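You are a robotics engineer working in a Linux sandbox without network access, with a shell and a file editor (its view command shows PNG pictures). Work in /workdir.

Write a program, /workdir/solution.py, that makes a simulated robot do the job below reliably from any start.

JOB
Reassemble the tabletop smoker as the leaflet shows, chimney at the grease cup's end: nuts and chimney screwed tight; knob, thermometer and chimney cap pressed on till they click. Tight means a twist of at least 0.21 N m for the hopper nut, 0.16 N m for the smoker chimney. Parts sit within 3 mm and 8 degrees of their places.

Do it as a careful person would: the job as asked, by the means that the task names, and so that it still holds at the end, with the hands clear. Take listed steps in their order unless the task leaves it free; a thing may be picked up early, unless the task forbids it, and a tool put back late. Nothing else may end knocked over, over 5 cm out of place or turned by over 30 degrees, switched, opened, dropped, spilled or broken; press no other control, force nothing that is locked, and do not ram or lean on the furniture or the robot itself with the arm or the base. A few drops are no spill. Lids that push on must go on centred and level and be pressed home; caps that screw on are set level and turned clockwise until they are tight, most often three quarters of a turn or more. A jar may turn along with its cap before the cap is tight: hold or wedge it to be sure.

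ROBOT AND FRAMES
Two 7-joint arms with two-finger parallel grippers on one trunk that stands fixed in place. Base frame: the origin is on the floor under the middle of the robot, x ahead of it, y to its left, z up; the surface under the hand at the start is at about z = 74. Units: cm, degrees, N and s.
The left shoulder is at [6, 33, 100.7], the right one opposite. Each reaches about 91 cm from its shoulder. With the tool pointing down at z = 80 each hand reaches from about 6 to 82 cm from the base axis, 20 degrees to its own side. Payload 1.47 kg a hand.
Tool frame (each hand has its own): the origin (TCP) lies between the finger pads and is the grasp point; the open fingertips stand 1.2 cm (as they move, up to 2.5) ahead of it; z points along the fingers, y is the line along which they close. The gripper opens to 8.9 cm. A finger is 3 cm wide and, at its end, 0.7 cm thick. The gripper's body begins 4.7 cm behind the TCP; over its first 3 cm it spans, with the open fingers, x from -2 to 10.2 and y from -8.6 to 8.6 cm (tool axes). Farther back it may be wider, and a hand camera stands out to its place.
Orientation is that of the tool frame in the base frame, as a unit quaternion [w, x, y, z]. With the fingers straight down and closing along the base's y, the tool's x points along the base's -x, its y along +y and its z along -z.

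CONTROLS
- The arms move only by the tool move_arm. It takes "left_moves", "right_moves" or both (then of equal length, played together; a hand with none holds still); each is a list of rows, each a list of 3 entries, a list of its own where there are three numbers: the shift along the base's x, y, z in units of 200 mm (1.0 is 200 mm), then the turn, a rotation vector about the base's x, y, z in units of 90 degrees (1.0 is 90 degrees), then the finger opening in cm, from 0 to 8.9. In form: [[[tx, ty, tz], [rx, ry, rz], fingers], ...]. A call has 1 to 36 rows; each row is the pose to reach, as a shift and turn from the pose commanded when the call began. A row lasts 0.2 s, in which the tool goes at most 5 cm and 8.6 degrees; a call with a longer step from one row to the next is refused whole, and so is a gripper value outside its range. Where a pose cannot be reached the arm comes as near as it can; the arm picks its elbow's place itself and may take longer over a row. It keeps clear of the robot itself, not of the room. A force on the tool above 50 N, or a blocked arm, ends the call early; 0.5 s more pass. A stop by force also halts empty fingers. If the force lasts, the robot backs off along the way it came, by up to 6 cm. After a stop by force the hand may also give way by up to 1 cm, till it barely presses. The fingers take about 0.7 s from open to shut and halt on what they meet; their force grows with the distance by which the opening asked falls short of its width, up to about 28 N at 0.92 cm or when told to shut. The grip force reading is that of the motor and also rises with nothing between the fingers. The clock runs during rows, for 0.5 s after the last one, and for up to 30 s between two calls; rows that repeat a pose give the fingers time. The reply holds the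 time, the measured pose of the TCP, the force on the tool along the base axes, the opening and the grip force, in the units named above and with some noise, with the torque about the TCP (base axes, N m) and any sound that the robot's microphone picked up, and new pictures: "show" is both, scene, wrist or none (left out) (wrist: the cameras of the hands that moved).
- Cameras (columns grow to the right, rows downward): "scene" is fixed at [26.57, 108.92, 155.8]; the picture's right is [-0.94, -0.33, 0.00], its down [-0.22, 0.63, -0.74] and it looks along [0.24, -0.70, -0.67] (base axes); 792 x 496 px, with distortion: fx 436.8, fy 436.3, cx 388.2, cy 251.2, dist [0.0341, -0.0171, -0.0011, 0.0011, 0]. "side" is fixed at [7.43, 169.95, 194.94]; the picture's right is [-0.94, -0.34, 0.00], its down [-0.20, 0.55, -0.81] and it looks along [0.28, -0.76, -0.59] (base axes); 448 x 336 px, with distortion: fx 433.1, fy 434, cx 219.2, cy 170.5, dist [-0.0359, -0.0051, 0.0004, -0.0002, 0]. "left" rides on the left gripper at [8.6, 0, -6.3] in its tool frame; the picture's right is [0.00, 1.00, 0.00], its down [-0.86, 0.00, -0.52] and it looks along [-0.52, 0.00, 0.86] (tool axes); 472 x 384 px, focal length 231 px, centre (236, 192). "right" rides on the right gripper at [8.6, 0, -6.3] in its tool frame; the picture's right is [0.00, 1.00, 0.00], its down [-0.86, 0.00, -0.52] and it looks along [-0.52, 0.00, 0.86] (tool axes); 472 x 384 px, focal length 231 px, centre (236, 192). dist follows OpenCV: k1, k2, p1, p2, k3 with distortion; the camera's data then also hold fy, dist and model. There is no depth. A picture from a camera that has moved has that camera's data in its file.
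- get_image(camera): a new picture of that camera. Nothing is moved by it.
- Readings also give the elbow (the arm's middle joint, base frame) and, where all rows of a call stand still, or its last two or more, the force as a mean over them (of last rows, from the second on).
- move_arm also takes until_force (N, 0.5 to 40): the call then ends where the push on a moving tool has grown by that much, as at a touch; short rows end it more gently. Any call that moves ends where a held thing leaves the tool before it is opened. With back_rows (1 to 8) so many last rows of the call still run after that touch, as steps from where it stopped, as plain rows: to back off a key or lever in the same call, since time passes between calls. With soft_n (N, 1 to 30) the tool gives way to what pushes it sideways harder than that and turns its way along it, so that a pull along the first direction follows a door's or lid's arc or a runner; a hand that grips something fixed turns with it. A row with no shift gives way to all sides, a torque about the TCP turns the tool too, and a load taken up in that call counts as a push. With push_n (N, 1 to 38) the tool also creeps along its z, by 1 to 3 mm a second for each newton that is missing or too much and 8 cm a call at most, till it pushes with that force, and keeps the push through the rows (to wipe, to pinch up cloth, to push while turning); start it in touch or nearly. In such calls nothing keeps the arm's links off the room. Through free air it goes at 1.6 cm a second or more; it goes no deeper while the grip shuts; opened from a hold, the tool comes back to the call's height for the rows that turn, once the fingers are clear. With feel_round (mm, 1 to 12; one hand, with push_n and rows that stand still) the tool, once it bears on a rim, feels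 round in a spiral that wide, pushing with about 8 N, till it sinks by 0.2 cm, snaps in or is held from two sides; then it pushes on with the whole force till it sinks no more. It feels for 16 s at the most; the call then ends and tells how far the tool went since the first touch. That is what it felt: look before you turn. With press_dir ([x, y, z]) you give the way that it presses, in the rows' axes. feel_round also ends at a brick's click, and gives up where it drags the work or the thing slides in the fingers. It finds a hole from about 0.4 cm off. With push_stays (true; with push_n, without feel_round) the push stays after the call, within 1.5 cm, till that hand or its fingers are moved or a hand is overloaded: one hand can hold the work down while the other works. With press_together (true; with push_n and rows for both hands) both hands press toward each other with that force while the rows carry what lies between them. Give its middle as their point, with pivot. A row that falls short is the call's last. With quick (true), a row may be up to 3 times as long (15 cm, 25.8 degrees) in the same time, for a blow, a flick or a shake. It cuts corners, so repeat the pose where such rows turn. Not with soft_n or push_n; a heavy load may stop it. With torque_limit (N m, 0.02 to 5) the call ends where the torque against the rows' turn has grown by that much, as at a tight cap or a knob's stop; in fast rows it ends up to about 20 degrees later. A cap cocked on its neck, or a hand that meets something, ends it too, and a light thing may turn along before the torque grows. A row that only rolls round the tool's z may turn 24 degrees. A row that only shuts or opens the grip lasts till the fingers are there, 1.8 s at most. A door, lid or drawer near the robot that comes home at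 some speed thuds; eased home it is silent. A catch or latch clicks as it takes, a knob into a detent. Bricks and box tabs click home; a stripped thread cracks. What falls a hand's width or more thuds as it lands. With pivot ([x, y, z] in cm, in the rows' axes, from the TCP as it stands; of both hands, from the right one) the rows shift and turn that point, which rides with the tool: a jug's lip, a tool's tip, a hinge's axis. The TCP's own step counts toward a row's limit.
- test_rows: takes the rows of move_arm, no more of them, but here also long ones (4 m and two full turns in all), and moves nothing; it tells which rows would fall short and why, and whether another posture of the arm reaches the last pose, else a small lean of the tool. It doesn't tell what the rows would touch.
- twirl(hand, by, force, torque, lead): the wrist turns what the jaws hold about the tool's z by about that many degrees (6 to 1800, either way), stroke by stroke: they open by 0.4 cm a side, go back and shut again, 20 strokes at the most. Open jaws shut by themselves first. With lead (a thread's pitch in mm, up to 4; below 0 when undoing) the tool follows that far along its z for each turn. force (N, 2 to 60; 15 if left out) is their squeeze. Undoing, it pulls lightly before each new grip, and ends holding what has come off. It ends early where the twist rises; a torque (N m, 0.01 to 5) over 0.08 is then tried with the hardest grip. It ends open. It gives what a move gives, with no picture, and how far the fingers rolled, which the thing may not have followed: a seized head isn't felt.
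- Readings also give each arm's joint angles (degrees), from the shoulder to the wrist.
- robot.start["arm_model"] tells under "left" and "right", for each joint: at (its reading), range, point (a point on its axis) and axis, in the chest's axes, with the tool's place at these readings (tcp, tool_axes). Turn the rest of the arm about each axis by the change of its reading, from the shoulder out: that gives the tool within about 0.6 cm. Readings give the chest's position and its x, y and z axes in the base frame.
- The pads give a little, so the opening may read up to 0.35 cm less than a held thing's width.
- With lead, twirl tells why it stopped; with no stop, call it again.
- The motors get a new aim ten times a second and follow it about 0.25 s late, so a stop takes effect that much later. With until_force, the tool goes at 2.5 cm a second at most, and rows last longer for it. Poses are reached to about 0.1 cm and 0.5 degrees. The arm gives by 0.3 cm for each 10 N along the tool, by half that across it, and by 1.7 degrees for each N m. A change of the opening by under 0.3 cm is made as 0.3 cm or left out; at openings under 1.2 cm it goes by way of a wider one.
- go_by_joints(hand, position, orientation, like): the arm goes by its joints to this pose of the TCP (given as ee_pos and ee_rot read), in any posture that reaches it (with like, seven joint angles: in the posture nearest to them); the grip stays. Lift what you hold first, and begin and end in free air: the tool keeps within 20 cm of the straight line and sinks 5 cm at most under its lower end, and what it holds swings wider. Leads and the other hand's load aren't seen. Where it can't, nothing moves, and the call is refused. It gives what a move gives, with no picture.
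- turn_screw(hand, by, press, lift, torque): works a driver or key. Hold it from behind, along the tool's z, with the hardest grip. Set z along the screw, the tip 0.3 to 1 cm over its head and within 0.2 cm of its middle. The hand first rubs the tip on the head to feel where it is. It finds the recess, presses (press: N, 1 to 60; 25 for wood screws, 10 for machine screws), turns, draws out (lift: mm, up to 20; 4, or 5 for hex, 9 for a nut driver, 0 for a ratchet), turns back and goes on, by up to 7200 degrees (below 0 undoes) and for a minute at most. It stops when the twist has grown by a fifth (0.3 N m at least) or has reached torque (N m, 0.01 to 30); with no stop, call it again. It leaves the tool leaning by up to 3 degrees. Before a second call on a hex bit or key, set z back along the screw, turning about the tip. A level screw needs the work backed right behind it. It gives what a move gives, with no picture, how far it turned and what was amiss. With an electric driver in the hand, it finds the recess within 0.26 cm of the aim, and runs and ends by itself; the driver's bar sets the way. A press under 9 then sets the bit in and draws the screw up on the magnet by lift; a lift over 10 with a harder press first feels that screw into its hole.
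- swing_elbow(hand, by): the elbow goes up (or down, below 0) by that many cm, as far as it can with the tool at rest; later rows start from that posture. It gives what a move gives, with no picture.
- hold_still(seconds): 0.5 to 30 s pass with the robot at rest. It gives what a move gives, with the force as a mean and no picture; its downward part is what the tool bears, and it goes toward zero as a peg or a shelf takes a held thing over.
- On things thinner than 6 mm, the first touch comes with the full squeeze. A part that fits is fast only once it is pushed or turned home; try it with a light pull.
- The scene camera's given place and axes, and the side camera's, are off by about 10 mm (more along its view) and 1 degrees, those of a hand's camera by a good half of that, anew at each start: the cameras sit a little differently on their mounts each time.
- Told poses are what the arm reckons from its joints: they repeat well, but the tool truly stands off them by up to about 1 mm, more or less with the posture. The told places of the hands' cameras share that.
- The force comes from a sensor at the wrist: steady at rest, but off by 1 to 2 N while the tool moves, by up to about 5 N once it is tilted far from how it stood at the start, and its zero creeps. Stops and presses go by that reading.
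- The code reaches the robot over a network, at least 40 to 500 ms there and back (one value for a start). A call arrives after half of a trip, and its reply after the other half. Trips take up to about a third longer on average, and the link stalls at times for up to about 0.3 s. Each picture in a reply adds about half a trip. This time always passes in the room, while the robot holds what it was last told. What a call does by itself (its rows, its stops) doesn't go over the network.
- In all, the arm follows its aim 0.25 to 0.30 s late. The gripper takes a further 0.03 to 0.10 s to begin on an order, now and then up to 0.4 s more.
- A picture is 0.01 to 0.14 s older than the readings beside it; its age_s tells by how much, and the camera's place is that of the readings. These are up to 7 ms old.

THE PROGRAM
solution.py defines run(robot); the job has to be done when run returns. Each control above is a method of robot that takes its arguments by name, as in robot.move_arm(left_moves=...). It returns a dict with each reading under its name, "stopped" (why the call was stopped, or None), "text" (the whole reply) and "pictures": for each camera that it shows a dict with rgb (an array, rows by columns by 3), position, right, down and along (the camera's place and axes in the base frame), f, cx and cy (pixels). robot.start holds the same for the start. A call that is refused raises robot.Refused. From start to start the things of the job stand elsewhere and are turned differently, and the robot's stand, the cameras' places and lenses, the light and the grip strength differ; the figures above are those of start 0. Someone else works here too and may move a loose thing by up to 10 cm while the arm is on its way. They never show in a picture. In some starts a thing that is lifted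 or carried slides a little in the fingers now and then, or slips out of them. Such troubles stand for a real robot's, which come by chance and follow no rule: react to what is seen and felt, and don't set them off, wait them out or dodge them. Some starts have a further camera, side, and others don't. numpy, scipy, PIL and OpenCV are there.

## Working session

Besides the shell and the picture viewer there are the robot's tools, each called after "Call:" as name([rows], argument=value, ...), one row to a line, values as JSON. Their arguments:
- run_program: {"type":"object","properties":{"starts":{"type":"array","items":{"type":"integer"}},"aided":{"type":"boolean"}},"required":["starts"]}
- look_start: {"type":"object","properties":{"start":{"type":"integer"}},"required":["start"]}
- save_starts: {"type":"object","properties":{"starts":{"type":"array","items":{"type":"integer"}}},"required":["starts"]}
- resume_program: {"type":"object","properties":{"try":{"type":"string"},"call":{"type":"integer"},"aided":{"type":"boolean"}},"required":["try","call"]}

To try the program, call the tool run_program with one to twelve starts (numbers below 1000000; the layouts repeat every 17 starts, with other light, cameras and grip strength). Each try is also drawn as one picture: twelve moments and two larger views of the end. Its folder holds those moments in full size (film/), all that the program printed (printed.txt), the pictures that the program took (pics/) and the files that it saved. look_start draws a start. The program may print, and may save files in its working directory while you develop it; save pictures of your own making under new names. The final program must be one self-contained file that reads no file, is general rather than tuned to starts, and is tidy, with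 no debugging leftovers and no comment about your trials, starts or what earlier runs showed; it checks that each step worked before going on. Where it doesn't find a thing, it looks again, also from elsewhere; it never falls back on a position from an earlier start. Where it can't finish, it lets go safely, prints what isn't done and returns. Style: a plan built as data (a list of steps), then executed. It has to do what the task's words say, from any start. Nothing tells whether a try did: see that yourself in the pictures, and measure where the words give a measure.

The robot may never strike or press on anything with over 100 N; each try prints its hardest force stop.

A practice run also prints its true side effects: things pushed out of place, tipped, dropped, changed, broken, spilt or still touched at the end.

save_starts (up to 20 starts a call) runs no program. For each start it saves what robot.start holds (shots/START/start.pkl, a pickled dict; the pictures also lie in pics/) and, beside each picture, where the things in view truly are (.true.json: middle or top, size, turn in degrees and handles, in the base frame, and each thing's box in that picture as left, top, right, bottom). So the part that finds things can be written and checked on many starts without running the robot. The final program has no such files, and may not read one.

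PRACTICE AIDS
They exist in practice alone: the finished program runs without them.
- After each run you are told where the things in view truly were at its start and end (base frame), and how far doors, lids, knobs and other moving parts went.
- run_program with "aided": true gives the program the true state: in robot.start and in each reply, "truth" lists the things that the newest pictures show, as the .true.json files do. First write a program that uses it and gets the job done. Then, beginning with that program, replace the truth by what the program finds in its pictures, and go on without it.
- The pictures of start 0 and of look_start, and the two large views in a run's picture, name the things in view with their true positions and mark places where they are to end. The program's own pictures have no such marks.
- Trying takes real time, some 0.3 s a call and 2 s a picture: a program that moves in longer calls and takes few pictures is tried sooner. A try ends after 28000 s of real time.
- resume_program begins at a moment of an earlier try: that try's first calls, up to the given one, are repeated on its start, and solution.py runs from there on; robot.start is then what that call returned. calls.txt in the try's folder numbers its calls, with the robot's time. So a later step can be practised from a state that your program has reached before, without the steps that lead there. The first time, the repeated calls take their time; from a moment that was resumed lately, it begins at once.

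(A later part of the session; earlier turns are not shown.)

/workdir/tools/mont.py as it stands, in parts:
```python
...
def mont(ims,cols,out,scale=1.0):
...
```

View /workdir/v/a.png

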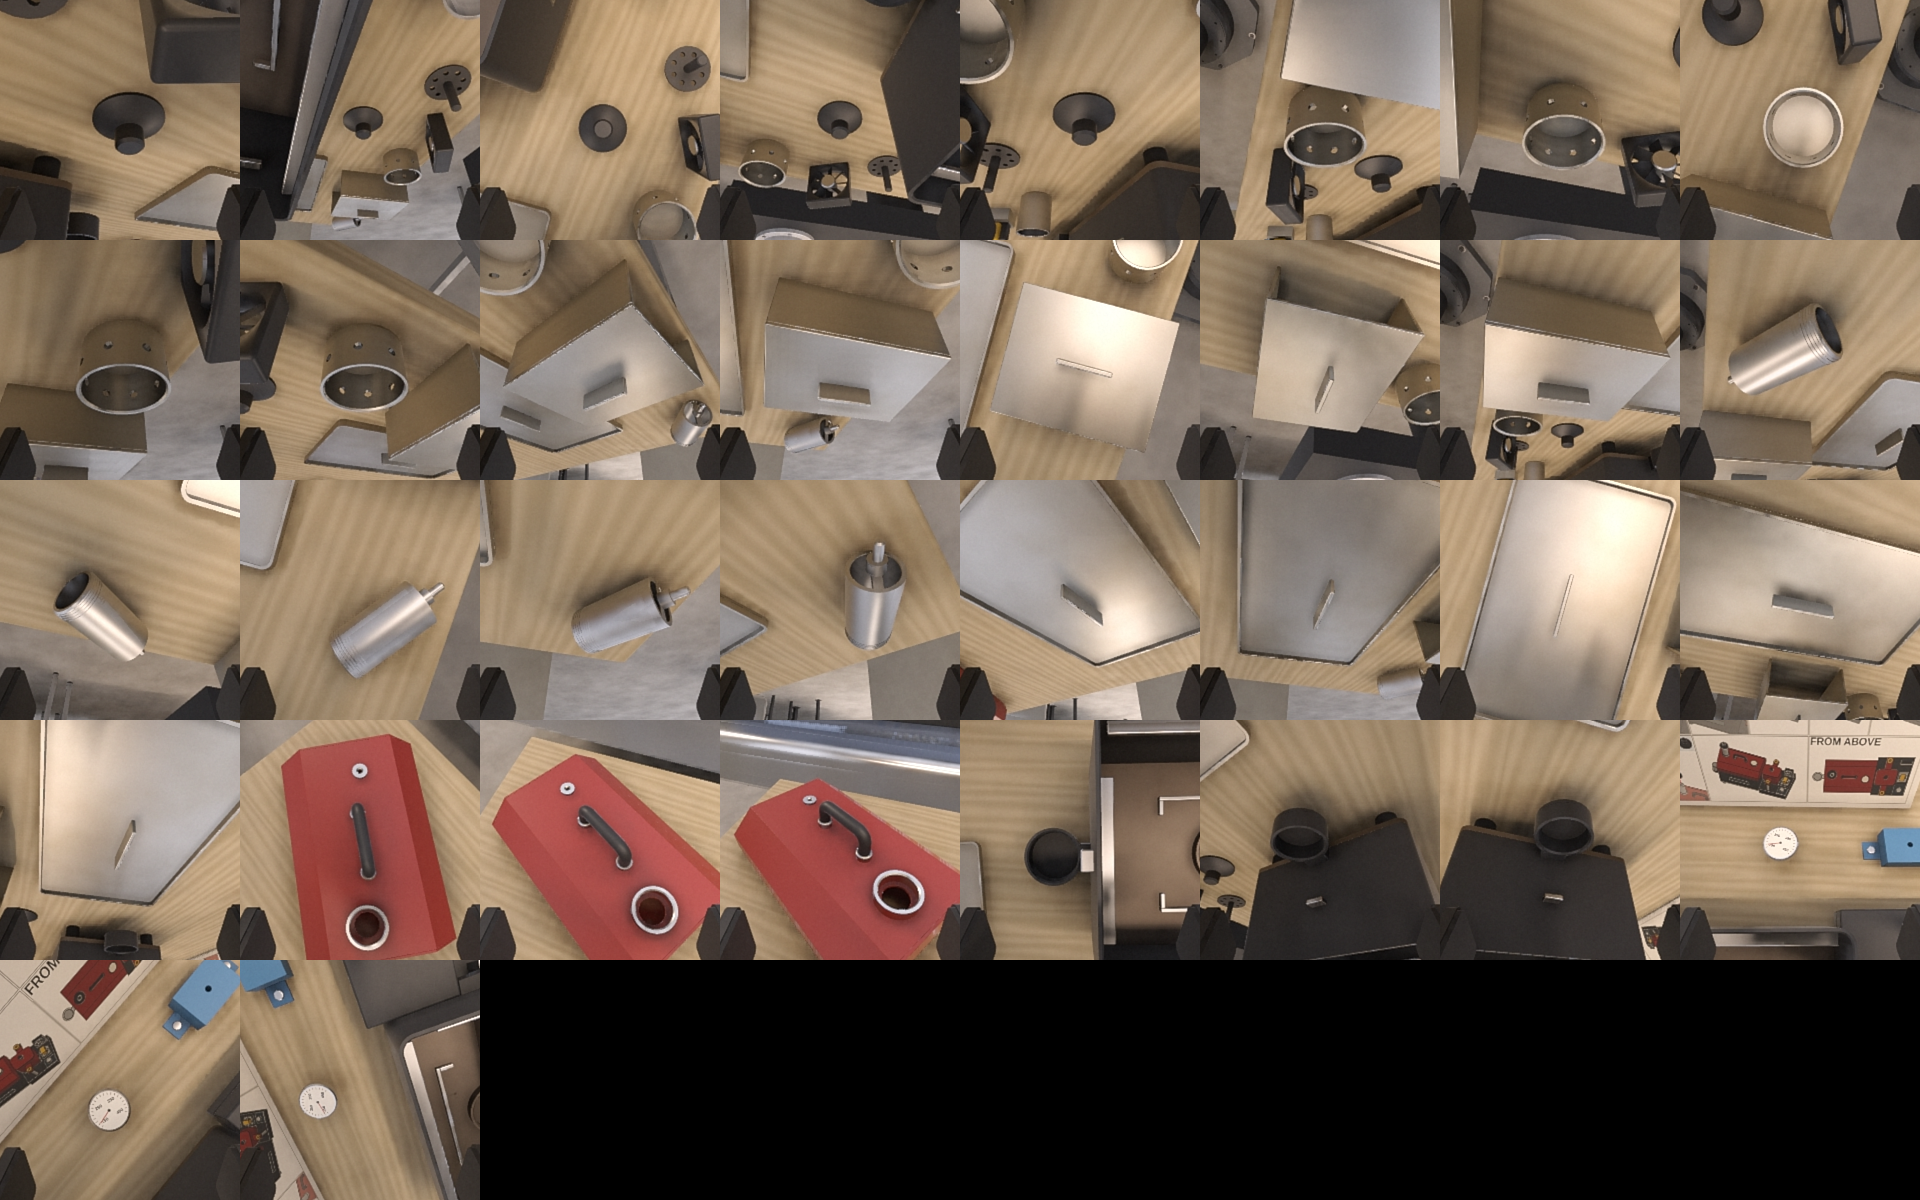

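View /workdir/v/b.png

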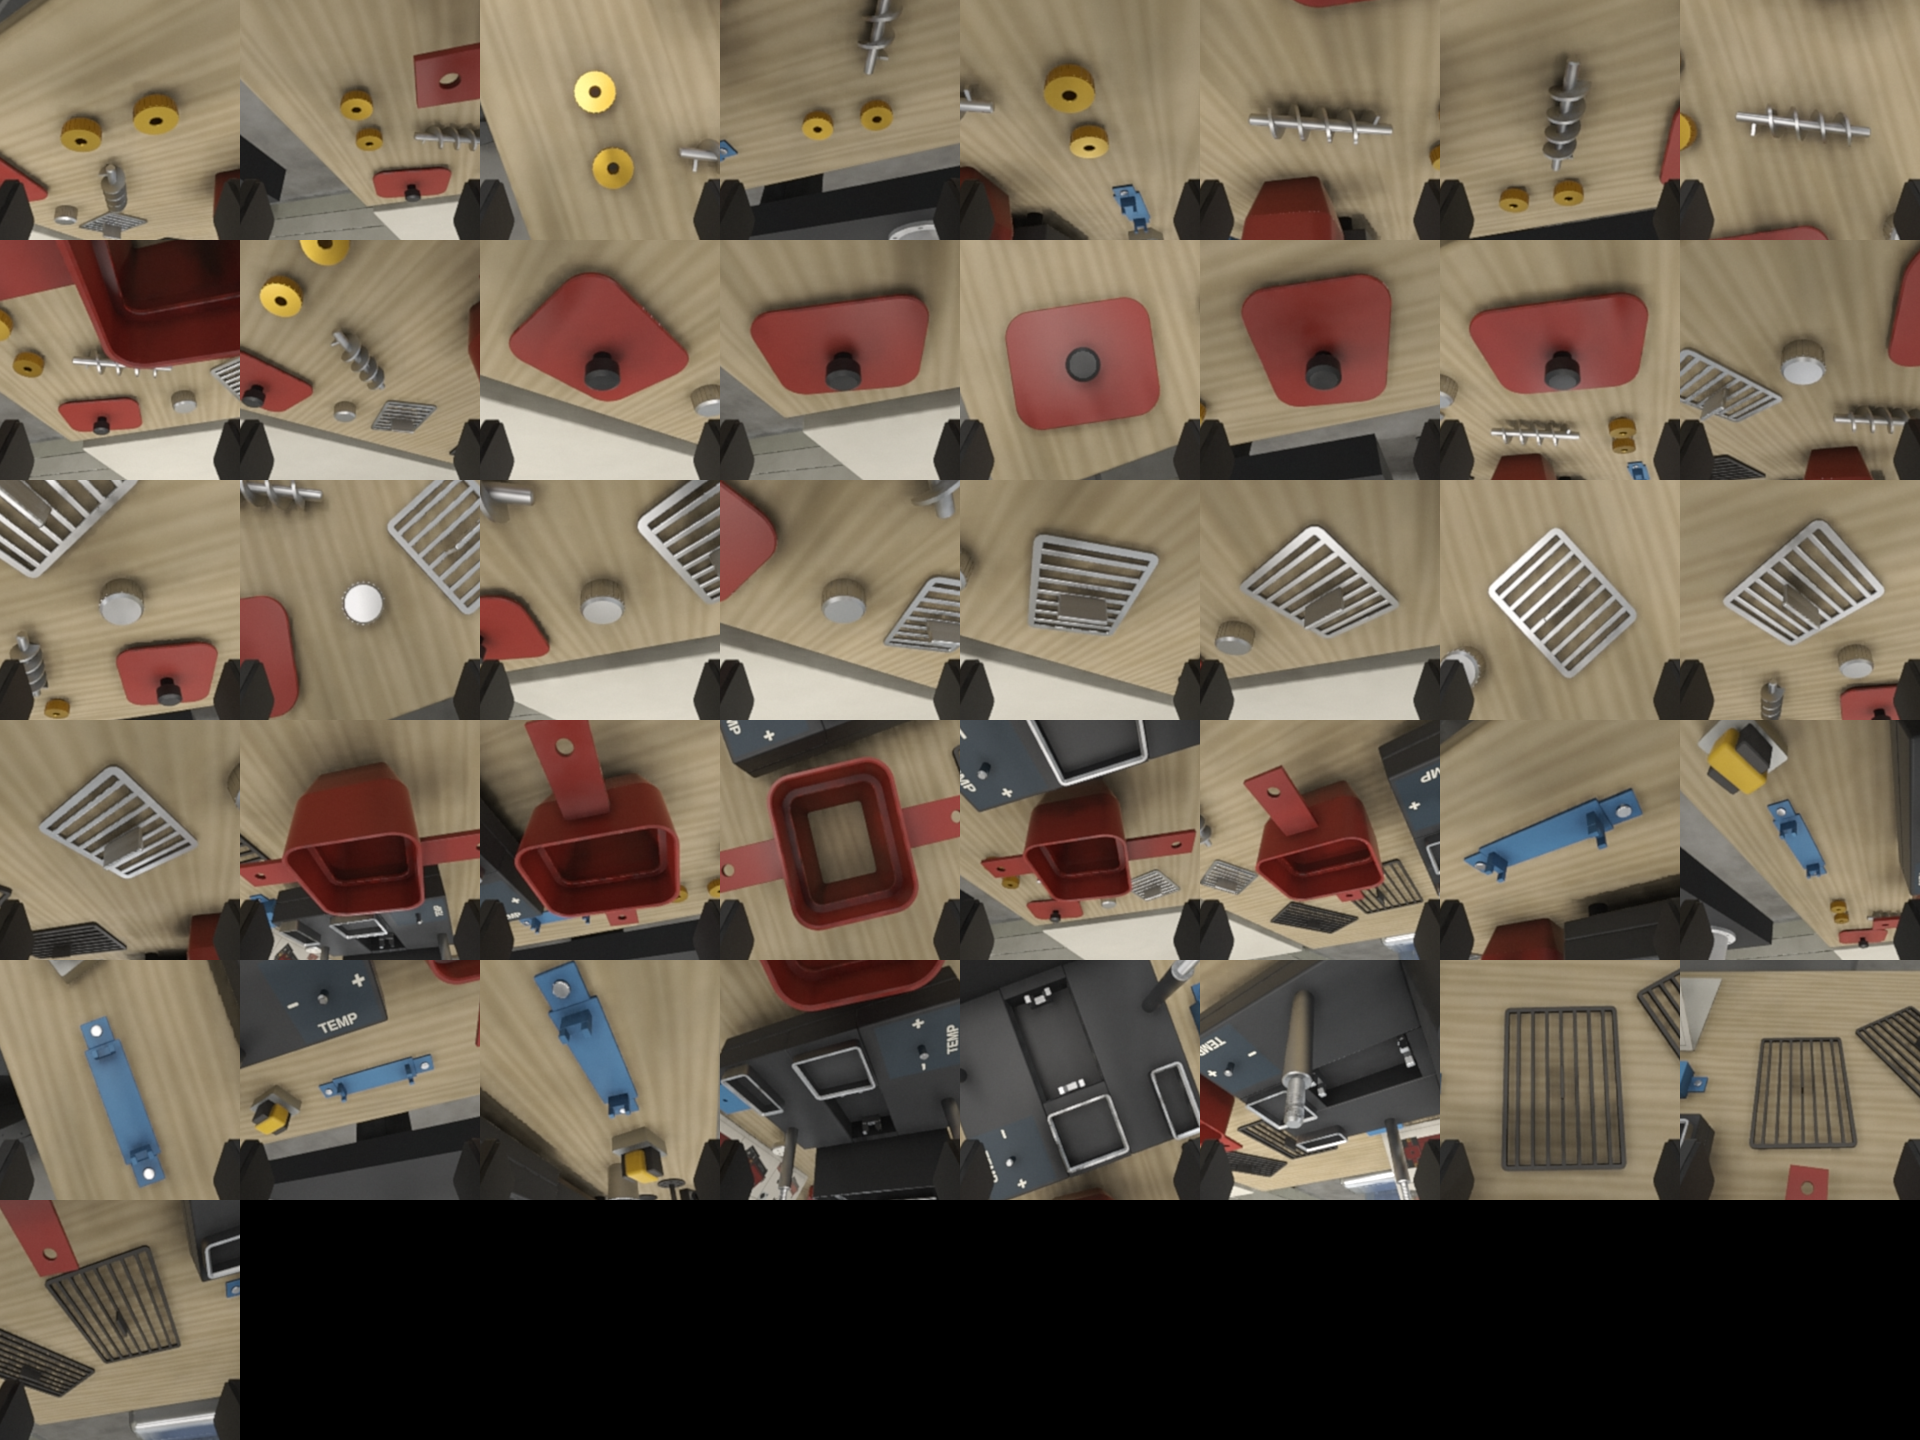

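```bash
cd /workdir; cat > tools/cal.py <<'E'
import numpy as np, cv2, pickle, sys
from scipy.spatial.transform import Rotation as Rot
from scipy.optimize import least_squares
def camRT(p):
    R=np.array([p['right'],p['down'],p['along']]).T
    return Rot.from_matrix(R).as_matrix(), np.array(p['position'],float)
def fmask():
    m=np.full((384,472),255,np.uint8)
    cv2.fillPoly(m,[np.array([[10,384],[20,310],[75,290],[118,218],[150,218],[172,290],[130,384]]),np.array([[462,384],[452,310],[397,290],[354,218],[322,218],[300,290],[342,384]])],0); m[345:]=0
    return m
def feats(p):
    g=cv2.cvtColor(p['rgb'],cv2.COLOR_RGB2GRAY)
    g=(255*(g/255.)**0.7).astype(np.uint8)
    k,d=cv2.SIFT_create(contrastThreshold=0.015,enable_precise_upscale=True).detectAndCompute(g,fmask())
    uv=np.array([a.pt for a in k]); 
    d=np.sqrt(d/(d.sum(1,keepdims=True)+1e-9))
    return np.c_[(uv-[p['cx']-OFF,p['cy']-OFF])/p['f'],np.ones(len(uv))],d
OFF=0.5
def calib(pics,verbose=True):
    F=[feats(p) for p in pics]; C=[camRT(p) for p in pics]; M=[]
    for i in range(len(pics)):
        for j in range(i):
            if np.linalg.norm(C[i][1]-C[j][1])<3 or len(F[i][1])<3 or len(F[j][1])<3: continue
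            s=F[i][1]@F[j][1].T; b=s.argmax(1); top=np.sort(s,1)[:,-2:]; dd=np.sqrt(np.maximum(2-2*top,1e-9))
            ok=(dd[:,1]<0.75*dd[:,0])&(s.argmax(0)[b]==np.arange(len(b)))
            for a in np.nonzero(ok)[0]: M.append((i,j,*F[i][0][a],*F[j][0][b[a]]))
    M=np.array(M); I=M[:,0].astype(int); J=M[:,1].astype(int); A=M[:,2:5]; B=M[:,5:8]
    Rs=np.array([c[0] for c in C]); Ts=np.array([c[1] for c in C])
    def geo(x):
        R=Rs@Rot.from_rotvec(np.radians(x[:3])).as_matrix(); T=Ts+Rs@x[3:6]
        sc=np.array([1+x[6],1+x[6],1]) if len(x)>6 else 1
        a=np.einsum('nij,nj->ni',R[I],A*sc); b=np.einsum('nij,nj->ni',R[J],B*sc); t=T[J]-T[I]
        ea=np.cross(t,b); eb=np.cross(t,a)
        ga=np.einsum('nji,nj->ni',R[I],ea)[:,:2]; gb=np.einsum('nji,nj->ni',R[J],eb)[:,:2]
        r=231*(a*ea).sum(1)/np.sqrt((ga**2).sum(1)+(gb**2).sum(1))
        n=np.cross(a,b); da=(np.cross(t,b)*n).sum(1)/(n*n).sum(1)
        return r,T[I]+a*da[:,None],da
    x=np.zeros(6); r,P,da=geo(x); keep=(np.abs(r)<14)&(da>5)&(P[:,2]>70)&(P[:,2]<105)
    for sc in (4,2,1,.5,.4):
        o=least_squares(lambda x:np.r_[geo(x)[0][keep],x/.6*.5],x,loss='cauchy',f_scale=sc); x=o.x
    r,P,da=geo(x); inl=keep&(np.abs(r)<1)
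    o2=least_squares(lambda x:np.r_[geo(x)[0][inl]],np.r_[x,0],loss='cauchy',f_scale=.4)
    if verbose: print('matches',len(M),keep.sum(),inl.sum(),'med',np.median(np.abs(r[inl])).round(2),'x',x.round(3),'sd',(0.4*np.sqrt(np.diag(np.linalg.inv(o.jac.T@o.jac)))).round(3),'with f',o2.x.round(3))
    return x,P[inl]
if __name__=='__main__':
    L=lambda f,h:[s['pic'] for s in pickle.load(open(f'runs/{f}/shots.pkl','rb')) if s['hand']==h]
    out={}
    for name,pics in [('0L a',L('006_start0','left')),('0L b',L('007_start0','left')+L('008_start0','left')),('0L',L('006_start0','left')+L('007_start0','left')+L('008_start0','left')),('0R',L('006_start0','right')),('8L',L('006_start8','left')),('8R',L('006_start8','right')),('17R',L('008_start17','right'))]:
        print(name,end=' '); out[name]=calib(pics)[0]
    pickle.dump(out,open('dev/cal.pkl','wb'))
E
time python3 tools/cal.py
```

```text
0L a matches 2735 1539 1240 med 0.19 x [-0.313 -0.567  0.916 -0.089 -0.635  0.035] sd [0.019 0.012 0.015 0.009 0.013 0.022] with f [-0.301 -0.567  0.923 -0.09  -0.629  0.063  0.001]
0L b matches 6780 1440 770 med 0.28 x [-0.333 -0.618  0.867 -0.089 -0.627  0.005] sd [0.027 0.017 0.026 0.01  0.014 0.019] with f [-0.311 -0.623  0.878 -0.087 -0.619  0.016  0.002]
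0L matches 14630 4242 2913 med 0.24 x [-0.308 -0.559  0.918 -0.101 -0.628  0.028] sd [0.013 0.008 0.009 0.006 0.007 0.008] with f [-0.32  -0.556  0.923 -0.103 -0.635  0.002 -0.001]
0R matches 163 73 52 med 0.21 x [-1.056  0.716 -0.746  0.14   0.29   1.303] sd [0.142 0.121 0.183 0.054 0.073 0.526] with f [-1.171  0.739 -0.854  0.132  0.234  1.261 -0.009]
8L matches 2517 1439 1210 med 0.19 x [-0.081 -0.504 -0.159 -0.781  0.15   0.219] sd [0.021 0.015 0.015 0.011 0.014 0.023] with f [-0.105 -0.494 -0.157 -0.788  0.135  0.167 -0.002]
8R matches 326 211 170 med 0.18 x [ 0.678 -0.176  0.654 -0.447  0.238 -0.934] sd [0.05  0.093 0.136 0.045 0.042 0.582] with f [ 0.782 -0.217  0.714 -0.435  0.325 -1.192  0.007]
17R matches 6187 1765 982 med 0.28 x [-0.465 -0.33   0.285 -0.093 -0.382 -0.051] sd [0.023 0.015 0.013 0.006 0.01  0.009] with f [-0.462 -0.326  0.285 -0.096 -0.381 -0.031  0.001]
real	0m26.762s
user	0m25.651s
sys	0m2.800s
```

```bash
cd /workdir; mkdir -p src; cat > tools/meas.py <<'E'
import numpy as np, cv2, pickle
from scipy.spatial.transform import Rotation as Rot
from tools.mont import mont
CAL=pickle.load(open('/workdir/dev/cal.pkl','rb'))
class V:
    def __init__(s,shot,x):
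        p=shot['pic']; s.tag=shot['tag']; s.rgb=p['rgb']; s.pic=p; s.x=x
        R=Rot.from_matrix(np.array([p['right'],p['down'],p['along']]).T).as_matrix()
        s.R=R@Rot.from_rotvec(np.radians(x[:3])).as_matrix(); s.T=np.array(p['position'])+R@x[3:6]; s.f=p['f']; s.c=np.array([p['cx']-.5,p['cy']-.5])
    def proj(s,P):
        q=(P-s.T)@s.R; return q[...,:2]/q[...,2:]*s.f+s.c
    def ray(s,u,v): return s.R@np.r_[(np.array([u,v])-s.c)/s.f,1]
    def on(s,u,v,z): r=s.ray(u,v); return s.T+r*(z-s.T[2])/r[2]
def load(f,h,key): return [V(s,CAL[key]) for s in pickle.load(open(f'/workdir/runs/{f}/shots.pkl','rb')) if s['hand']==h]
SM=load('006_start0','left','0L'); A=load('007_start0','left','0L'); B=load('008_start0','left','0L'); C=load('008_start17','right','17R')
def plane(v,O,ex,ey,xr,yr,ppc=30,gamma=.7,grid=1):
    xs=np.arange(xr[0],xr[1],1/ppc); ys=np.arange(yr[1],yr[0],-1/ppc)
    P=np.array(O,float)+xs[None,:,None]*np.array(ex,float)+ys[:,None,None]*np.array(ey,float)
    uv=v.proj(P).astype(np.float32)
    im=cv2.remap(v.rgb[:,:,::-1],uv[...,0],uv[...,1],cv2.INTER_CUBIC)
    im=(255*(im/255.)**gamma).astype(np.uint8); o=im.copy()
    for x in np.arange(np.ceil(xr[0]/grid)*grid,xr[1],grid):
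        u=int(round((x-xr[0])*ppc)); cv2.line(o,(u,0),(u,9999),(255,255,0) if x%5 else (0,255,0),1); cv2.putText(im,'%g'%x,(u+1,10),0,.35,(255,255,255));cv2.putText(o,'%g'%x,(u+1,10),0,.35,(255,255,255))
    for y in np.arange(np.ceil(yr[0]/grid)*grid,yr[1],grid):
        u=int(round((yr[1]-y)*ppc)); cv2.line(o,(0,u),(9999,u),(255,255,0) if y%5 else (0,255,0),1); cv2.putText(im,'%g'%y,(1,u-1),0,.35,(255,255,255)); cv2.putText(o,'%g'%y,(1,u-1),0,.35,(255,255,255))
    return cv2.addWeighted(im,.75,o,.25,0)
def sweep(vs,xy,r,zs):
    out=[]
    g=np.mgrid[-r:r:.08,-r:r:.08].transpose(1,2,0)+xy
    for z in zs:
        P=np.dstack([g,np.full(g.shape[:2],z)]); L=[]
        for v in vs:
            uv=v.proj(P).astype(np.float32)
            if uv.min()<2 or uv[...,0].max()>470 or uv[...,1].max()>340: continue
            a=cv2.remap(v.rgb.mean(2).astype(np.float32),uv[...,0],uv[...,1],cv2.INTER_LINEAR); a-=a.mean(); L.append(a.ravel()/np.linalg.norm(a))
        L=np.array(L); out.append(((L@L.T).sum()-len(L))/max(1,len(L)*(len(L)-1)))
    return zs[np.argmax(out)].round(2),round(max(out),2)
E
python3 - <<'E'
from tools.meas import *
for i,v in enumerate(SM): print(i,v.T.round(1),v.R[:,2].round(2))
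v=SM[12]
for z in (85.5,):
    pass
zs=np.arange(74,92,.05)
top=[SM[i] for i in (0,1,6,7,8,9,12,13,14)]
print('rails',sweep(top,[65.7,23],1.2,zs),sweep(top,[56.5,12],1.2,zs),'ring',sweep(top,[61,19],2,zs))
dk=[SM[i] for i in (0,4,5,9,14)]+C[35:38]
print('temp',sweep(dk,[53,-9],2,zs),'pocket',sweep(dk,[61,-9],3.2,zs),'fan',sweep(dk,[68.5,-9],2,zs))
mont([plane(SM[14],[61,0,80.],[0,-1,0],[1,0,0],(-8,15),(-13,13),32),plane(SM[13],[61,18,86],[0,-1,0],[1,0,0],(-15,15),(-13,13),32)],2,'v/a.png')
E
```

```text
0 [ 56.2  11.1 105.4] [ 0.17  0.05 -0.98]
1 [ 56.2  24.1 105.5] [ 0.17  0.05 -0.98]
2 [ 43.6  19.5 101. ] [ 0.61  0.21 -0.76]
3 [ 43.6   6.5 101. ] [ 0.61  0.21 -0.76]
4 [ 43.6  -6.4 101. ] [ 0.61  0.21 -0.76]
5 [ 61.1  -3.6 102.5] [ 0.01  0.58 -0.82]
6 [ 61.1   9.3 102.6] [ 0.01  0.58 -0.82]
7 [ 61.1  23.  105.8] [ 0.01  0.09 -1.  ]
8 [ 61.1  10.1 105.8] [ 0.01  0.09 -1.  ]
9 [ 61.1  -2.9 105.8] [ 0.01  0.09 -1.  ]
10 [ 75.6  13.1 103.9] [-0.5   0.01 -0.86]
11 [ 75.6  26.1 103.9] [-0.5   0.01 -0.86]
12 [ 61.6  26.  105.9] [-0.    0.01 -1.  ]
13 [ 61.6  13.  105.9] [-0.    0.01 -1.  ]
14 [6.17e+01 1.00e-01 1.06e+02] [-0.    0.01 -1.  ]
15 [ 62.2  14.6 103.9] [-0.06 -0.5  -0.86]
16 [ 62.1  27.5 103.9] [-0.05 -0.5  -0.86]
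17 [ 62.2  40.5 103.9] [-0.05 -0.5  -0.86]
rails (np.float64(77.45), np.float32(0.95)) (np.float64(77.65), np.float32(0.94)) ring (np.float64(77.25), np.float32(0.56))
temp (np.float64(82.0), np.float32(0.34)) pocket (np.float64(81.8), np.float32(0.62)) fan (np.float64(81.9), np.float32(0.47))
```

View /workdir/v/a.png

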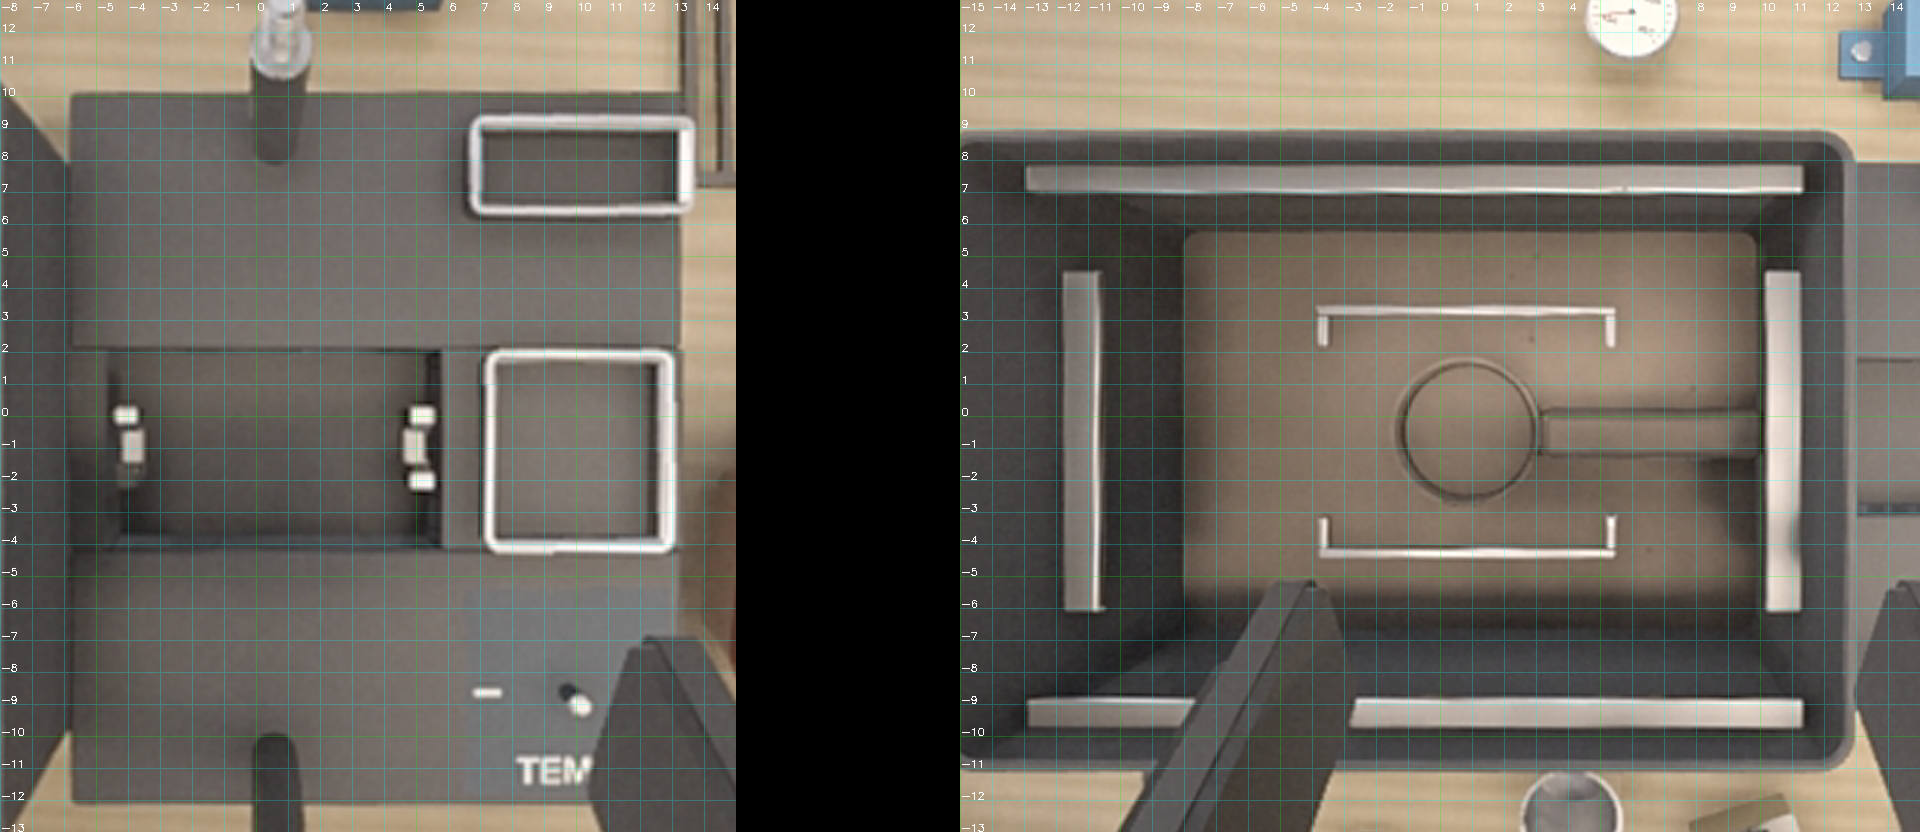

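```bash
cd /workdir; cat > src/00_head.py <<'E'
"""Reassemble the tabletop smoker with two arms and their wrist cameras.

Lengths are in cm, angles in degrees, poses are 4 x 4 matrices in the base frame.
"""
import cv2
import numpy as np
from scipy import fft
from scipy.optimize import least_squares
from scipy.spatial.transform import Rotation

UP = np.array([0.0, 0.0, 1.0])


class Trouble(Exception):
    """A step did not come out as it should."""


# ---------------------------------------------------------------- poses

def turn(vector):
    """Rotation matrix of a rotation vector."""
    return cv2.Rodrigues(np.radians(np.asarray(vector, float)))[0]


def turn_vector(matrix):
    return Rotation.from_matrix(matrix).as_rotvec(degrees=True)


def frame(position, axes=None):
    matrix = np.eye(4)
    matrix[:3, 3] = position
    if axes is not None:
        matrix[:3, :3] = axes
    return matrix


def at(x=0.0, y=0.0, z=0.0, yaw=0.0):
    return frame([x, y, z], turn([0, 0, yaw]))


def inverse(pose):
    return frame(-pose[:3, :3].T @ pose[:3, 3], pose[:3, :3].T)


def carry(pose, points):
    return np.asarray(points, float) @ pose[:3, :3].T + pose[:3, 3]


def shifted(pose, shift):
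    return frame(pose[:3, 3] + shift, pose[:3, :3])


def nudged(pose, change):
    """The pose shifted by change[:3] and turned about its origin by change[3:]."""
    return frame(pose[:3, 3] + change[:3], turn(change[3:]) @ pose[:3, :3])


def bearing(vector):
    return float(np.degrees(np.arctan2(vector[1], vector[0])))


def yaw_of(pose):
    return bearing(pose[:3, 0])


def tilt_of(pose):
    return float(np.degrees(np.arccos(np.clip(pose[2, 2], -1, 1))))


def heading(angle):
    return np.array([np.cos(np.radians(angle)), np.sin(np.radians(angle)), 0.0])


def wrap(angle, period=360.0):
    return (angle + period / 2) % period - period / 2


def length(vector):
    return float(np.linalg.norm(vector))


def unit(vectors):
    return vectors / (np.linalg.norm(vectors, axis=-1, keepdims=True) + 1e-12)


E
cat > src/10_mesh.py <<'E'
# ---------------------------------------------------------------- solids

def outline(z, width, depth, radius=0.0):
    """A level rectangle with rounded corners."""
    corners = np.array([[1, 1], [-1, 1], [-1, -1], [1, -1]]) * [width / 2 - radius, depth / 2 - radius]
    steps = np.linspace(0, 90, 6) if radius else [0]
    return np.array([[x, y, z] + radius * heading(90 * k + a) for k, (x, y) in enumerate(corners) for a in steps])


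def loft(colour, rings, place=None):
    """A skin over rings that follow one another; a ring shrunk to a point closes it."""
    rings = np.array(rings)
    return [(colour, rings if place is None else carry(place, rings))]


def capped(rings):
    return [np.broadcast_to(rings[0].mean(0), rings[0].shape), *rings,
            np.broadcast_to(rings[-1].mean(0), rings[-1].shape)]


def lathe(colour, profile, place=None, sides=24):
    """A solid of revolution from (radius, z) pairs."""
    circle = np.array([heading(a) for a in np.arange(sides) * 360 / sides]) * (1 + 3.3 / sides ** 2)
    return loft(colour, [circle * radius + z * UP for radius, z in profile], place)


def rod(colour, radius, low, high, place=None):
    return lathe(colour, [(0, low), (radius, low), (radius, high), (0, high)], place, 24 if radius > 0.7 else 16)


def block(colour, width, depth, low, high, place=None, radius=0.0):
    return loft(colour, capped([outline(z, width, depth, radius) for z in (low, high)]), place)


def fence(colour, width, depth, wall, low, high, radius, place=None):
    """A rectangular wall, given by its outside."""
    inner = (width - 2 * wall, depth - 2 * wall, max(radius - wall, 0.05))
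    return loft(colour, [outline(low, width, depth, radius), outline(high, width, depth, radius),
                         outline(high, *inner), outline(low, *inner)], place)


def pipe(colour, radius, path):
    """A round bar along a path in the x-z plane."""
    path = np.array([[x, 0, z] for x, z in path], float)
    along = unit(np.gradient(path, axis=0))
    circle = np.array([heading(a)[:2] for a in np.arange(16) * 22.5]) * radius
    return loft(colour, [p + circle @ [np.cross([0, 1, 0], t), [0, 1, 0]] for p, t in zip(path, along)])


class Solid:
    """A triangle mesh that tells which of its edges a camera sees."""

    def __init__(self, skins):
        vertices, faces, colours, edges, count = [], [], [], [], 0
        for colour, rings in skins:
            levels, n = rings.shape[:2]
            index = count + np.arange(levels * n).reshape(levels, n)
            after = np.roll(index, -1, 1)
            quad = len(faces) + np.arange((levels - 1) * n).reshape(levels - 1, n)
            faces += np.stack([index[:-1], after[:-1], after[1:], index[1:]], -1).reshape(-1, 4).tolist()
            colours += [colour] * quad.size
            edges.append(np.stack([index[:-1], index[1:], quad, np.roll(quad, 1, 1)], -1).reshape(-1, 4))
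            edges.append(np.stack([index[1:-1], after[1:-1], quad[:-1], quad[1:]], -1).reshape(-1, 4))
            vertices.append(rings.reshape(-1, 3))
            count += levels * n
        self.vertices = v = np.concatenate(vertices)
        faces, edges = np.array(faces), np.concatenate(edges)
        self.normals = unit(np.cross(v[faces[:, 2]] - v[faces[:, 0]], v[faces[:, 3]] - v[faces[:, 1]]))
        self.edges = edges[np.linalg.norm(v[edges[:, 0]] - v[edges[:, 1]], axis=1) > 1e-4]
        self.sharp = (self.normals[self.edges[:, 2]] * self.normals[self.edges[:, 3]]).sum(1) < 0.87
        triangles = np.concatenate([faces[:, :3], faces[:, [0, 2, 3]]])
        corners = v[triangles]
        area = np.linalg.norm(np.cross(corners[:, 1] - corners[:, 0], corners[:, 2] - corners[:, 0]), axis=1) / 2
        self.triangles, self.areas = triangles[area > 1e-5], area[area > 1e-5]
        self.colours = np.array(colours * 2)[area > 1e-5]
        self.height = v[:, 2].max()
        self.radius = np.linalg.norm(v[:, :2], axis=1).max()

    def hides(self, eye, points, slack=0.12):
        """Which points lie behind this solid as seen from the eye (all in the solid's frame)."""
        a, b, c = (self.vertices[self.triangles] - eye).transpose(1, 0, 2)
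        volume = (a * np.cross(b, c)).sum(1)
        sides = [(np.cross(p, q) * np.sign(volume)[:, None]).T.astype(np.float32) for p, q in ((a, b), (b, c), (c, a))]
        rays = points - eye
        rays = (rays - slack * unit(rays)).astype(np.float32)
        u, v, w = (rays @ side for side in sides)
        return ((u > 0) & (v > 0) & (w > 0) & (u + v + w > np.abs(volume))).any(1)

    def contour(self, eye, spacing):
        """Points on the creases and silhouettes in view, as (first vertex, second vertex, share of the way)."""
        start, end = self.vertices[self.edges[:, 0]], self.vertices[self.edges[:, 1]]
        facing = [((eye - start) * self.normals[self.edges[:, k]]).sum(1) > 0 for k in (2, 3)]
        shown = (facing[0] != facing[1]) | (self.sharp & facing[0])
        ends = np.cumsum(np.linalg.norm(end - start, axis=1) * shown)
        marks = np.arange(spacing / 2, ends[-1], spacing)
        which = np.searchsorted(ends, marks)
        share = 1 - (ends[which] - marks) / np.linalg.norm(end - start, axis=1)[which]
        points = start[which] + share[:, None] * (end - start)[which]
        seen = ~self.hides(eye, points + 0.03 * unit(sum(self.normals[self.edges[which, k]] for k in (2, 3))))
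        return self.edges[which[seen], 0], self.edges[which[seen], 1], share[seen]

    def outline_points(self, eye, spacing):
        first, second, share = self.contour(eye, spacing)
        along = self.vertices[second] - self.vertices[first]
        return self.vertices[first] + share[:, None] * along, unit(along)

    def surface_points(self, count):
        """Evenly spread points on the surface, with their colours."""
        ends = np.cumsum(self.areas)
        k = np.arange(count) + 0.5
        which = np.searchsorted(ends, k / count * ends[-1])
        s, t = np.sqrt(k * 0.7548777 % 1)[:, None], (k * 0.5698403 % 1)[:, None]
        a, b, c = self.vertices[self.triangles[which]].transpose(1, 0, 2)
        return a * (1 - s) + b * s * (1 - t) + c * s * t, self.colours[which]


E
cat > tools/pfit.py <<'E'
import numpy as np, cv2
exec(open('/workdir/src/00_head.py').read()); exec(open('/workdir/src/10_mesh.py').read())
from tools.meas import *
from tools.cal import fmask
FM=fmask()
def measure(v,P,D,rng):
    uv=v.proj(P); t=unit(v.proj(P+.05*D)-uv); n=np.c_[-t[:,1],t[:,0]]
    s=np.arange(-rng-1,rng+1.01,.5)
    if not hasattr(v,'im'): v.im=(v.rgb/255.).astype(np.float32)**.8
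    prof=0
    for k in(-1,0,1):
        g=(uv[:,None]+s[None,:,None]*n[:,None]+k*t[:,None]).astype(np.float32)
        prof=prof+cv2.remap(v.im,g[...,0],g[...,1],cv2.INTER_CUBIC,borderMode=cv2.BORDER_REPLICATE)/3
    m=np.linalg.norm(prof[:,2:]-prof[:,:-2],axis=2); s=s[1:-1]
    pk=(m[:,1:-1]>=m[:,2:])&(m[:,1:-1]>m[:,:-2])
    sc=np.sqrt(m[:,1:-1])*pk*np.exp(-.5*(s[1:-1]/(rng*.6))**2); i=sc.argmax(1)+1; r=np.arange(len(i))
    a,b,c=m[r,i-1],m[r,i],m[r,i+1]; off=s[i]+.25*(a-c)/np.minimum(a-2*b+c,-1e-6)
    ui=np.round(uv).astype(int); ok=(ui[:,0]>3)&(ui[:,0]<468)&(ui[:,1]>3)&(ui[:,1]<380)&((P-v.T)@v.R[:,2]>3)
    ok[ok]=FM[ui[ok,1],ui[ok,0]]>0
    w=ok*(sc.max(1)>0)*b**2/(b**2+.04**2)
    return uv+off[:,None]*n,n,w
def pfit(build,par,pose,views,fixed=(),ranges=(5,4,3,2,2,1.5,1.5),free6=(0,1,5),spacing=.25,occ=None,prior=.5,show=None,zoom=2,cols=5,size=None):
    names=[k for k in par if k not in fixed]; par=dict(par); par0=dict(par)
    for rng in ranges:
        S=Solid(build(**par)); dV=[]
        for k in names:
            dV.append((np.concatenate([r.reshape(-1,3) for c,r in build(**{**par,k:par[k]+.01})])-S.vertices)/.01)
        Js=[];rs=[];ws=[]
        for v in views:
            eye=carry(inverse(pose),v.T); a,b,t=S.contour(eye,spacing); t=t[:,None]
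            P=carry(pose,S.vertices[a]*(1-t)+S.vertices[b]*t); D=unit(S.vertices[b]-S.vertices[a])@pose[:3,:3].T
            q,n,w=measure(v,P,D,rng); uv=v.proj(P)
            G=np.stack([((v.proj(P+.01*e)-uv)*n).sum(1)/.01 for e in np.eye(3)],1)
            J=np.c_[G,np.radians(np.cross(P-pose[:3,3],G))][:,list(free6)]
            J=np.c_[J,np.array([(((d[a]*(1-t)+d[b]*t)@pose[:3,:3].T)*G).sum(1) for d in dV]).reshape(len(dV),len(P)).T]
            Js.append(J); rs.append(((q-uv)*n).sum(1)); ws.append(w)
        J=np.concatenate(Js); r=np.concatenate(rs); w=np.concatenate(ws); x=np.zeros(J.shape[1]); nf=len(free6)
        pr=np.r_[np.full(nf,.01),np.full(len(names),1/prior**2*3)]; x0=np.r_[np.zeros(nf),[par0[k]-par[k] for k in names]]
        for it in range(6):
            W=w/(1+((r-J@x)/(rng*.3))**2); H=J.T@(J*W[:,None])+np.diag(pr); x=np.linalg.solve(H,J.T@(W*r)+pr*x0)
        ch=np.zeros(6); ch[list(free6)]=x[:nf]; pose=nudged(pose,ch)
        for k,d in zip(names,x[nf:]): par[k]+=d
    sd=np.sqrt(np.diag(np.linalg.inv(H)))[nf:]
    print('pose',pose[:3,3].round(2),round(yaw_of(pose),1),'tilt',round(tilt_of(pose),1),'rms',np.sqrt((W*(r-J@x)**2).sum()/W.sum()).round(2),' '.join('%s=%.2f%s'%(k,par[k],'?' if s>.03 else '') for k,s in zip(names,sd)))
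    ims=[]; S=Solid(build(**par))
    for v in views:
        P,D=S.outline_points(carry(inverse(pose),v.T),spacing*.7); uv=v.proj(carry(pose,P))
        lo=np.maximum(uv.min(0)-8,0).astype(int); hi=np.minimum(uv.max(0)+8,[472,384]).astype(int)
        if (hi-lo).min()<8: continue
        z=zoom if size is None else size/(hi-lo).max()
        im=cv2.resize((255*(v.rgb[lo[1]:hi[1],lo[0]:hi[0],::-1]/255.)**.7).astype(np.uint8),None,fx=z,fy=z,interpolation=cv2.INTER_CUBIC)
        for p in (uv-lo+.5)*z-.5: cv2.circle(im,tuple(np.round(p).astype(int).tolist()),0,(0,255,0),-1)
        ims.append(im)
    return par,pose,ims
E
cat > dev/m_smoker.py <<'E'
from tools.pfit import *
def smoker(L=26.6,Wd=18.6,wall=.3,H=13.3,rad=1.2,fl=3.,lz=11.2,lw=.8,ll=22.,ez=9,ew=1.2,el=11.,rl=13,rw=11,rz=3.5,rt=.3,rr=3.2,ri=2.9,rh=3.6,
           dx0=13.6,dx1=31.4,dw=20.4,dz=7.4,dlo=2.,mx=28.2,mw=5.4,md=5.8,mz=7.9,mt=.3,fx=28.2,fy=8.1,fw=6.4,fd=2.8,fz=7.9,kx=28.2,ky=-7.1,kr=.3,kz=8.6,
           sx=19.3,sy=9.,sr=.75,sz=13.8,tr=.4,tz=16.2,cx=-16.3,cr=2.65,ct=.3,cz=3.6,clo=1.,tw=5.6,t0=14.6,t1=24.2,blo=1.5,bx=4.5,bz=5.5,by=1.,bz2=6.3):
    s=fence('dark',L,Wd,wall,blo,H,rad)+block('brown',L-.1,Wd-.1,blo+.01,fl,radius=rad)
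    for k in(1,-1):
        s+=block('steel',ll,lw,lz-.3,lz,at(0,k*(Wd/2-wall-lw/2)))+block('steel',ew,el,ez-.3,ez,at(k*(L/2-wall-ew/2)))
        s+=block('steel',rl,rt,fl,rz,at(0,k*(rw-rt)/2))
        for j in(1,-1): s+=block('steel',rt,1.4,fl,rz,at(j*(rl-rt)/2,k*(rw/2-rt-.7)))
        s+=block('dark',dx1-dx0,(dw-tw)/2,dlo,dz,at((dx0+dx1)/2,k*(dw+tw)/4))
        s+=lathe('steel',[(sr,dz),(sr,sz),(tr,sz),(tr,tz-.2),(tr-.15,tz),(0,tz)],at(sx,k*sy))
        s+=block('steel',.6,1.,dlo+1,bz,at(sx+k*bx))
        for j in(1,-1): s+=block('steel',.6,.45,bz,bz2,at(sx+k*bx,j*by))
    s+=block('dark',t0-dx0,tw,dlo,dz,at((dx0+t0)/2))+block('dark',dx1-t1,tw,dlo,dz,at((dx1+t1)/2))
    s+=lathe('brown',[(rr,fl),(rr,rh),(ri,rh),(ri,fl)])
    s+=fence('steel',mw,md,mt,dz,mz,.5,at(mx))+fence('steel',fw,fd,mt,dz,fz,.5,at(fx,fy))+rod('steel',kr,dz,kz,at(kx,ky))
    s+=lathe('dark',[(0,clo),(cr,clo),(cr,cz),(cr-ct,cz),(cr-ct,clo+.3),(0,clo+.3)],at(cx))
    return s
import inspect
def defaults(f): return {k:float(v.default) for k,v in inspect.signature(f).parameters.items()}
if __name__=='__main__':
    def tri(obs):
        A=0;b=0
        for v,u,w in obs:
            d=unit(v.ray(u,w)); M=np.eye(3)-np.outer(d,d); A=A+M; b=b+M@v.T
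        return np.linalg.solve(A,b)
    zs=np.arange(74,92,.05)
    top=[SM[i] for i in (0,1,6,7,8,9,12,13,14)]
    print('rim',sweep(top,[69.3,6.1],1.,zs),'ledge',sweep(top,[68.3,7.6],.7,zs),'eledge',sweep(top,[65.3,7.1],.8,zs),sweep(top,[65.3,31],.8,zs),'floor',sweep(top,[60.1,15],1.5,zs))
    dk=[SM[i] for i in (0,4,5,8,9,13,14)]+C[35:38]
    print('minus',sweep(dk,[53,-6.6],1,zs),'bear',sweep(dk,[60.1,-5],1.3,zs),'stud',sweep(dk,[69,-.5],.6,zs),'corner',sweep(dk,[70.3,-12.2],.6,zs))
    par,pose,ims=pfit(smoker,defaults(smoker),at(60.1,18.9,74,-90),[SM[13],SM[14],SM[3],B[29]],ranges=(.1,),fixed=defaults(smoker))
    mont(ims,2,'v/a.png')
E
python3 -m dev.m_smoker
```

```text
rim (np.float64(87.4), np.float32(0.44)) ledge (np.float64(85.45), np.float32(0.9)) eledge (np.float64(86.9), np.float32(0.43)) (np.float64(74.25), np.float32(0.72)) floor (np.float64(78.85), np.float32(0.65))
minus (np.float64(80.95), np.float32(0.71)) bear (np.float64(80.5), np.float32(0.55)) stud (np.float64(80.8), np.float32(0.81)) corner (np.float64(79.55), np.float32(0.48))
pose [60.1 18.9 74. ] -90.0 tilt 0.0 rms 0.06 
```

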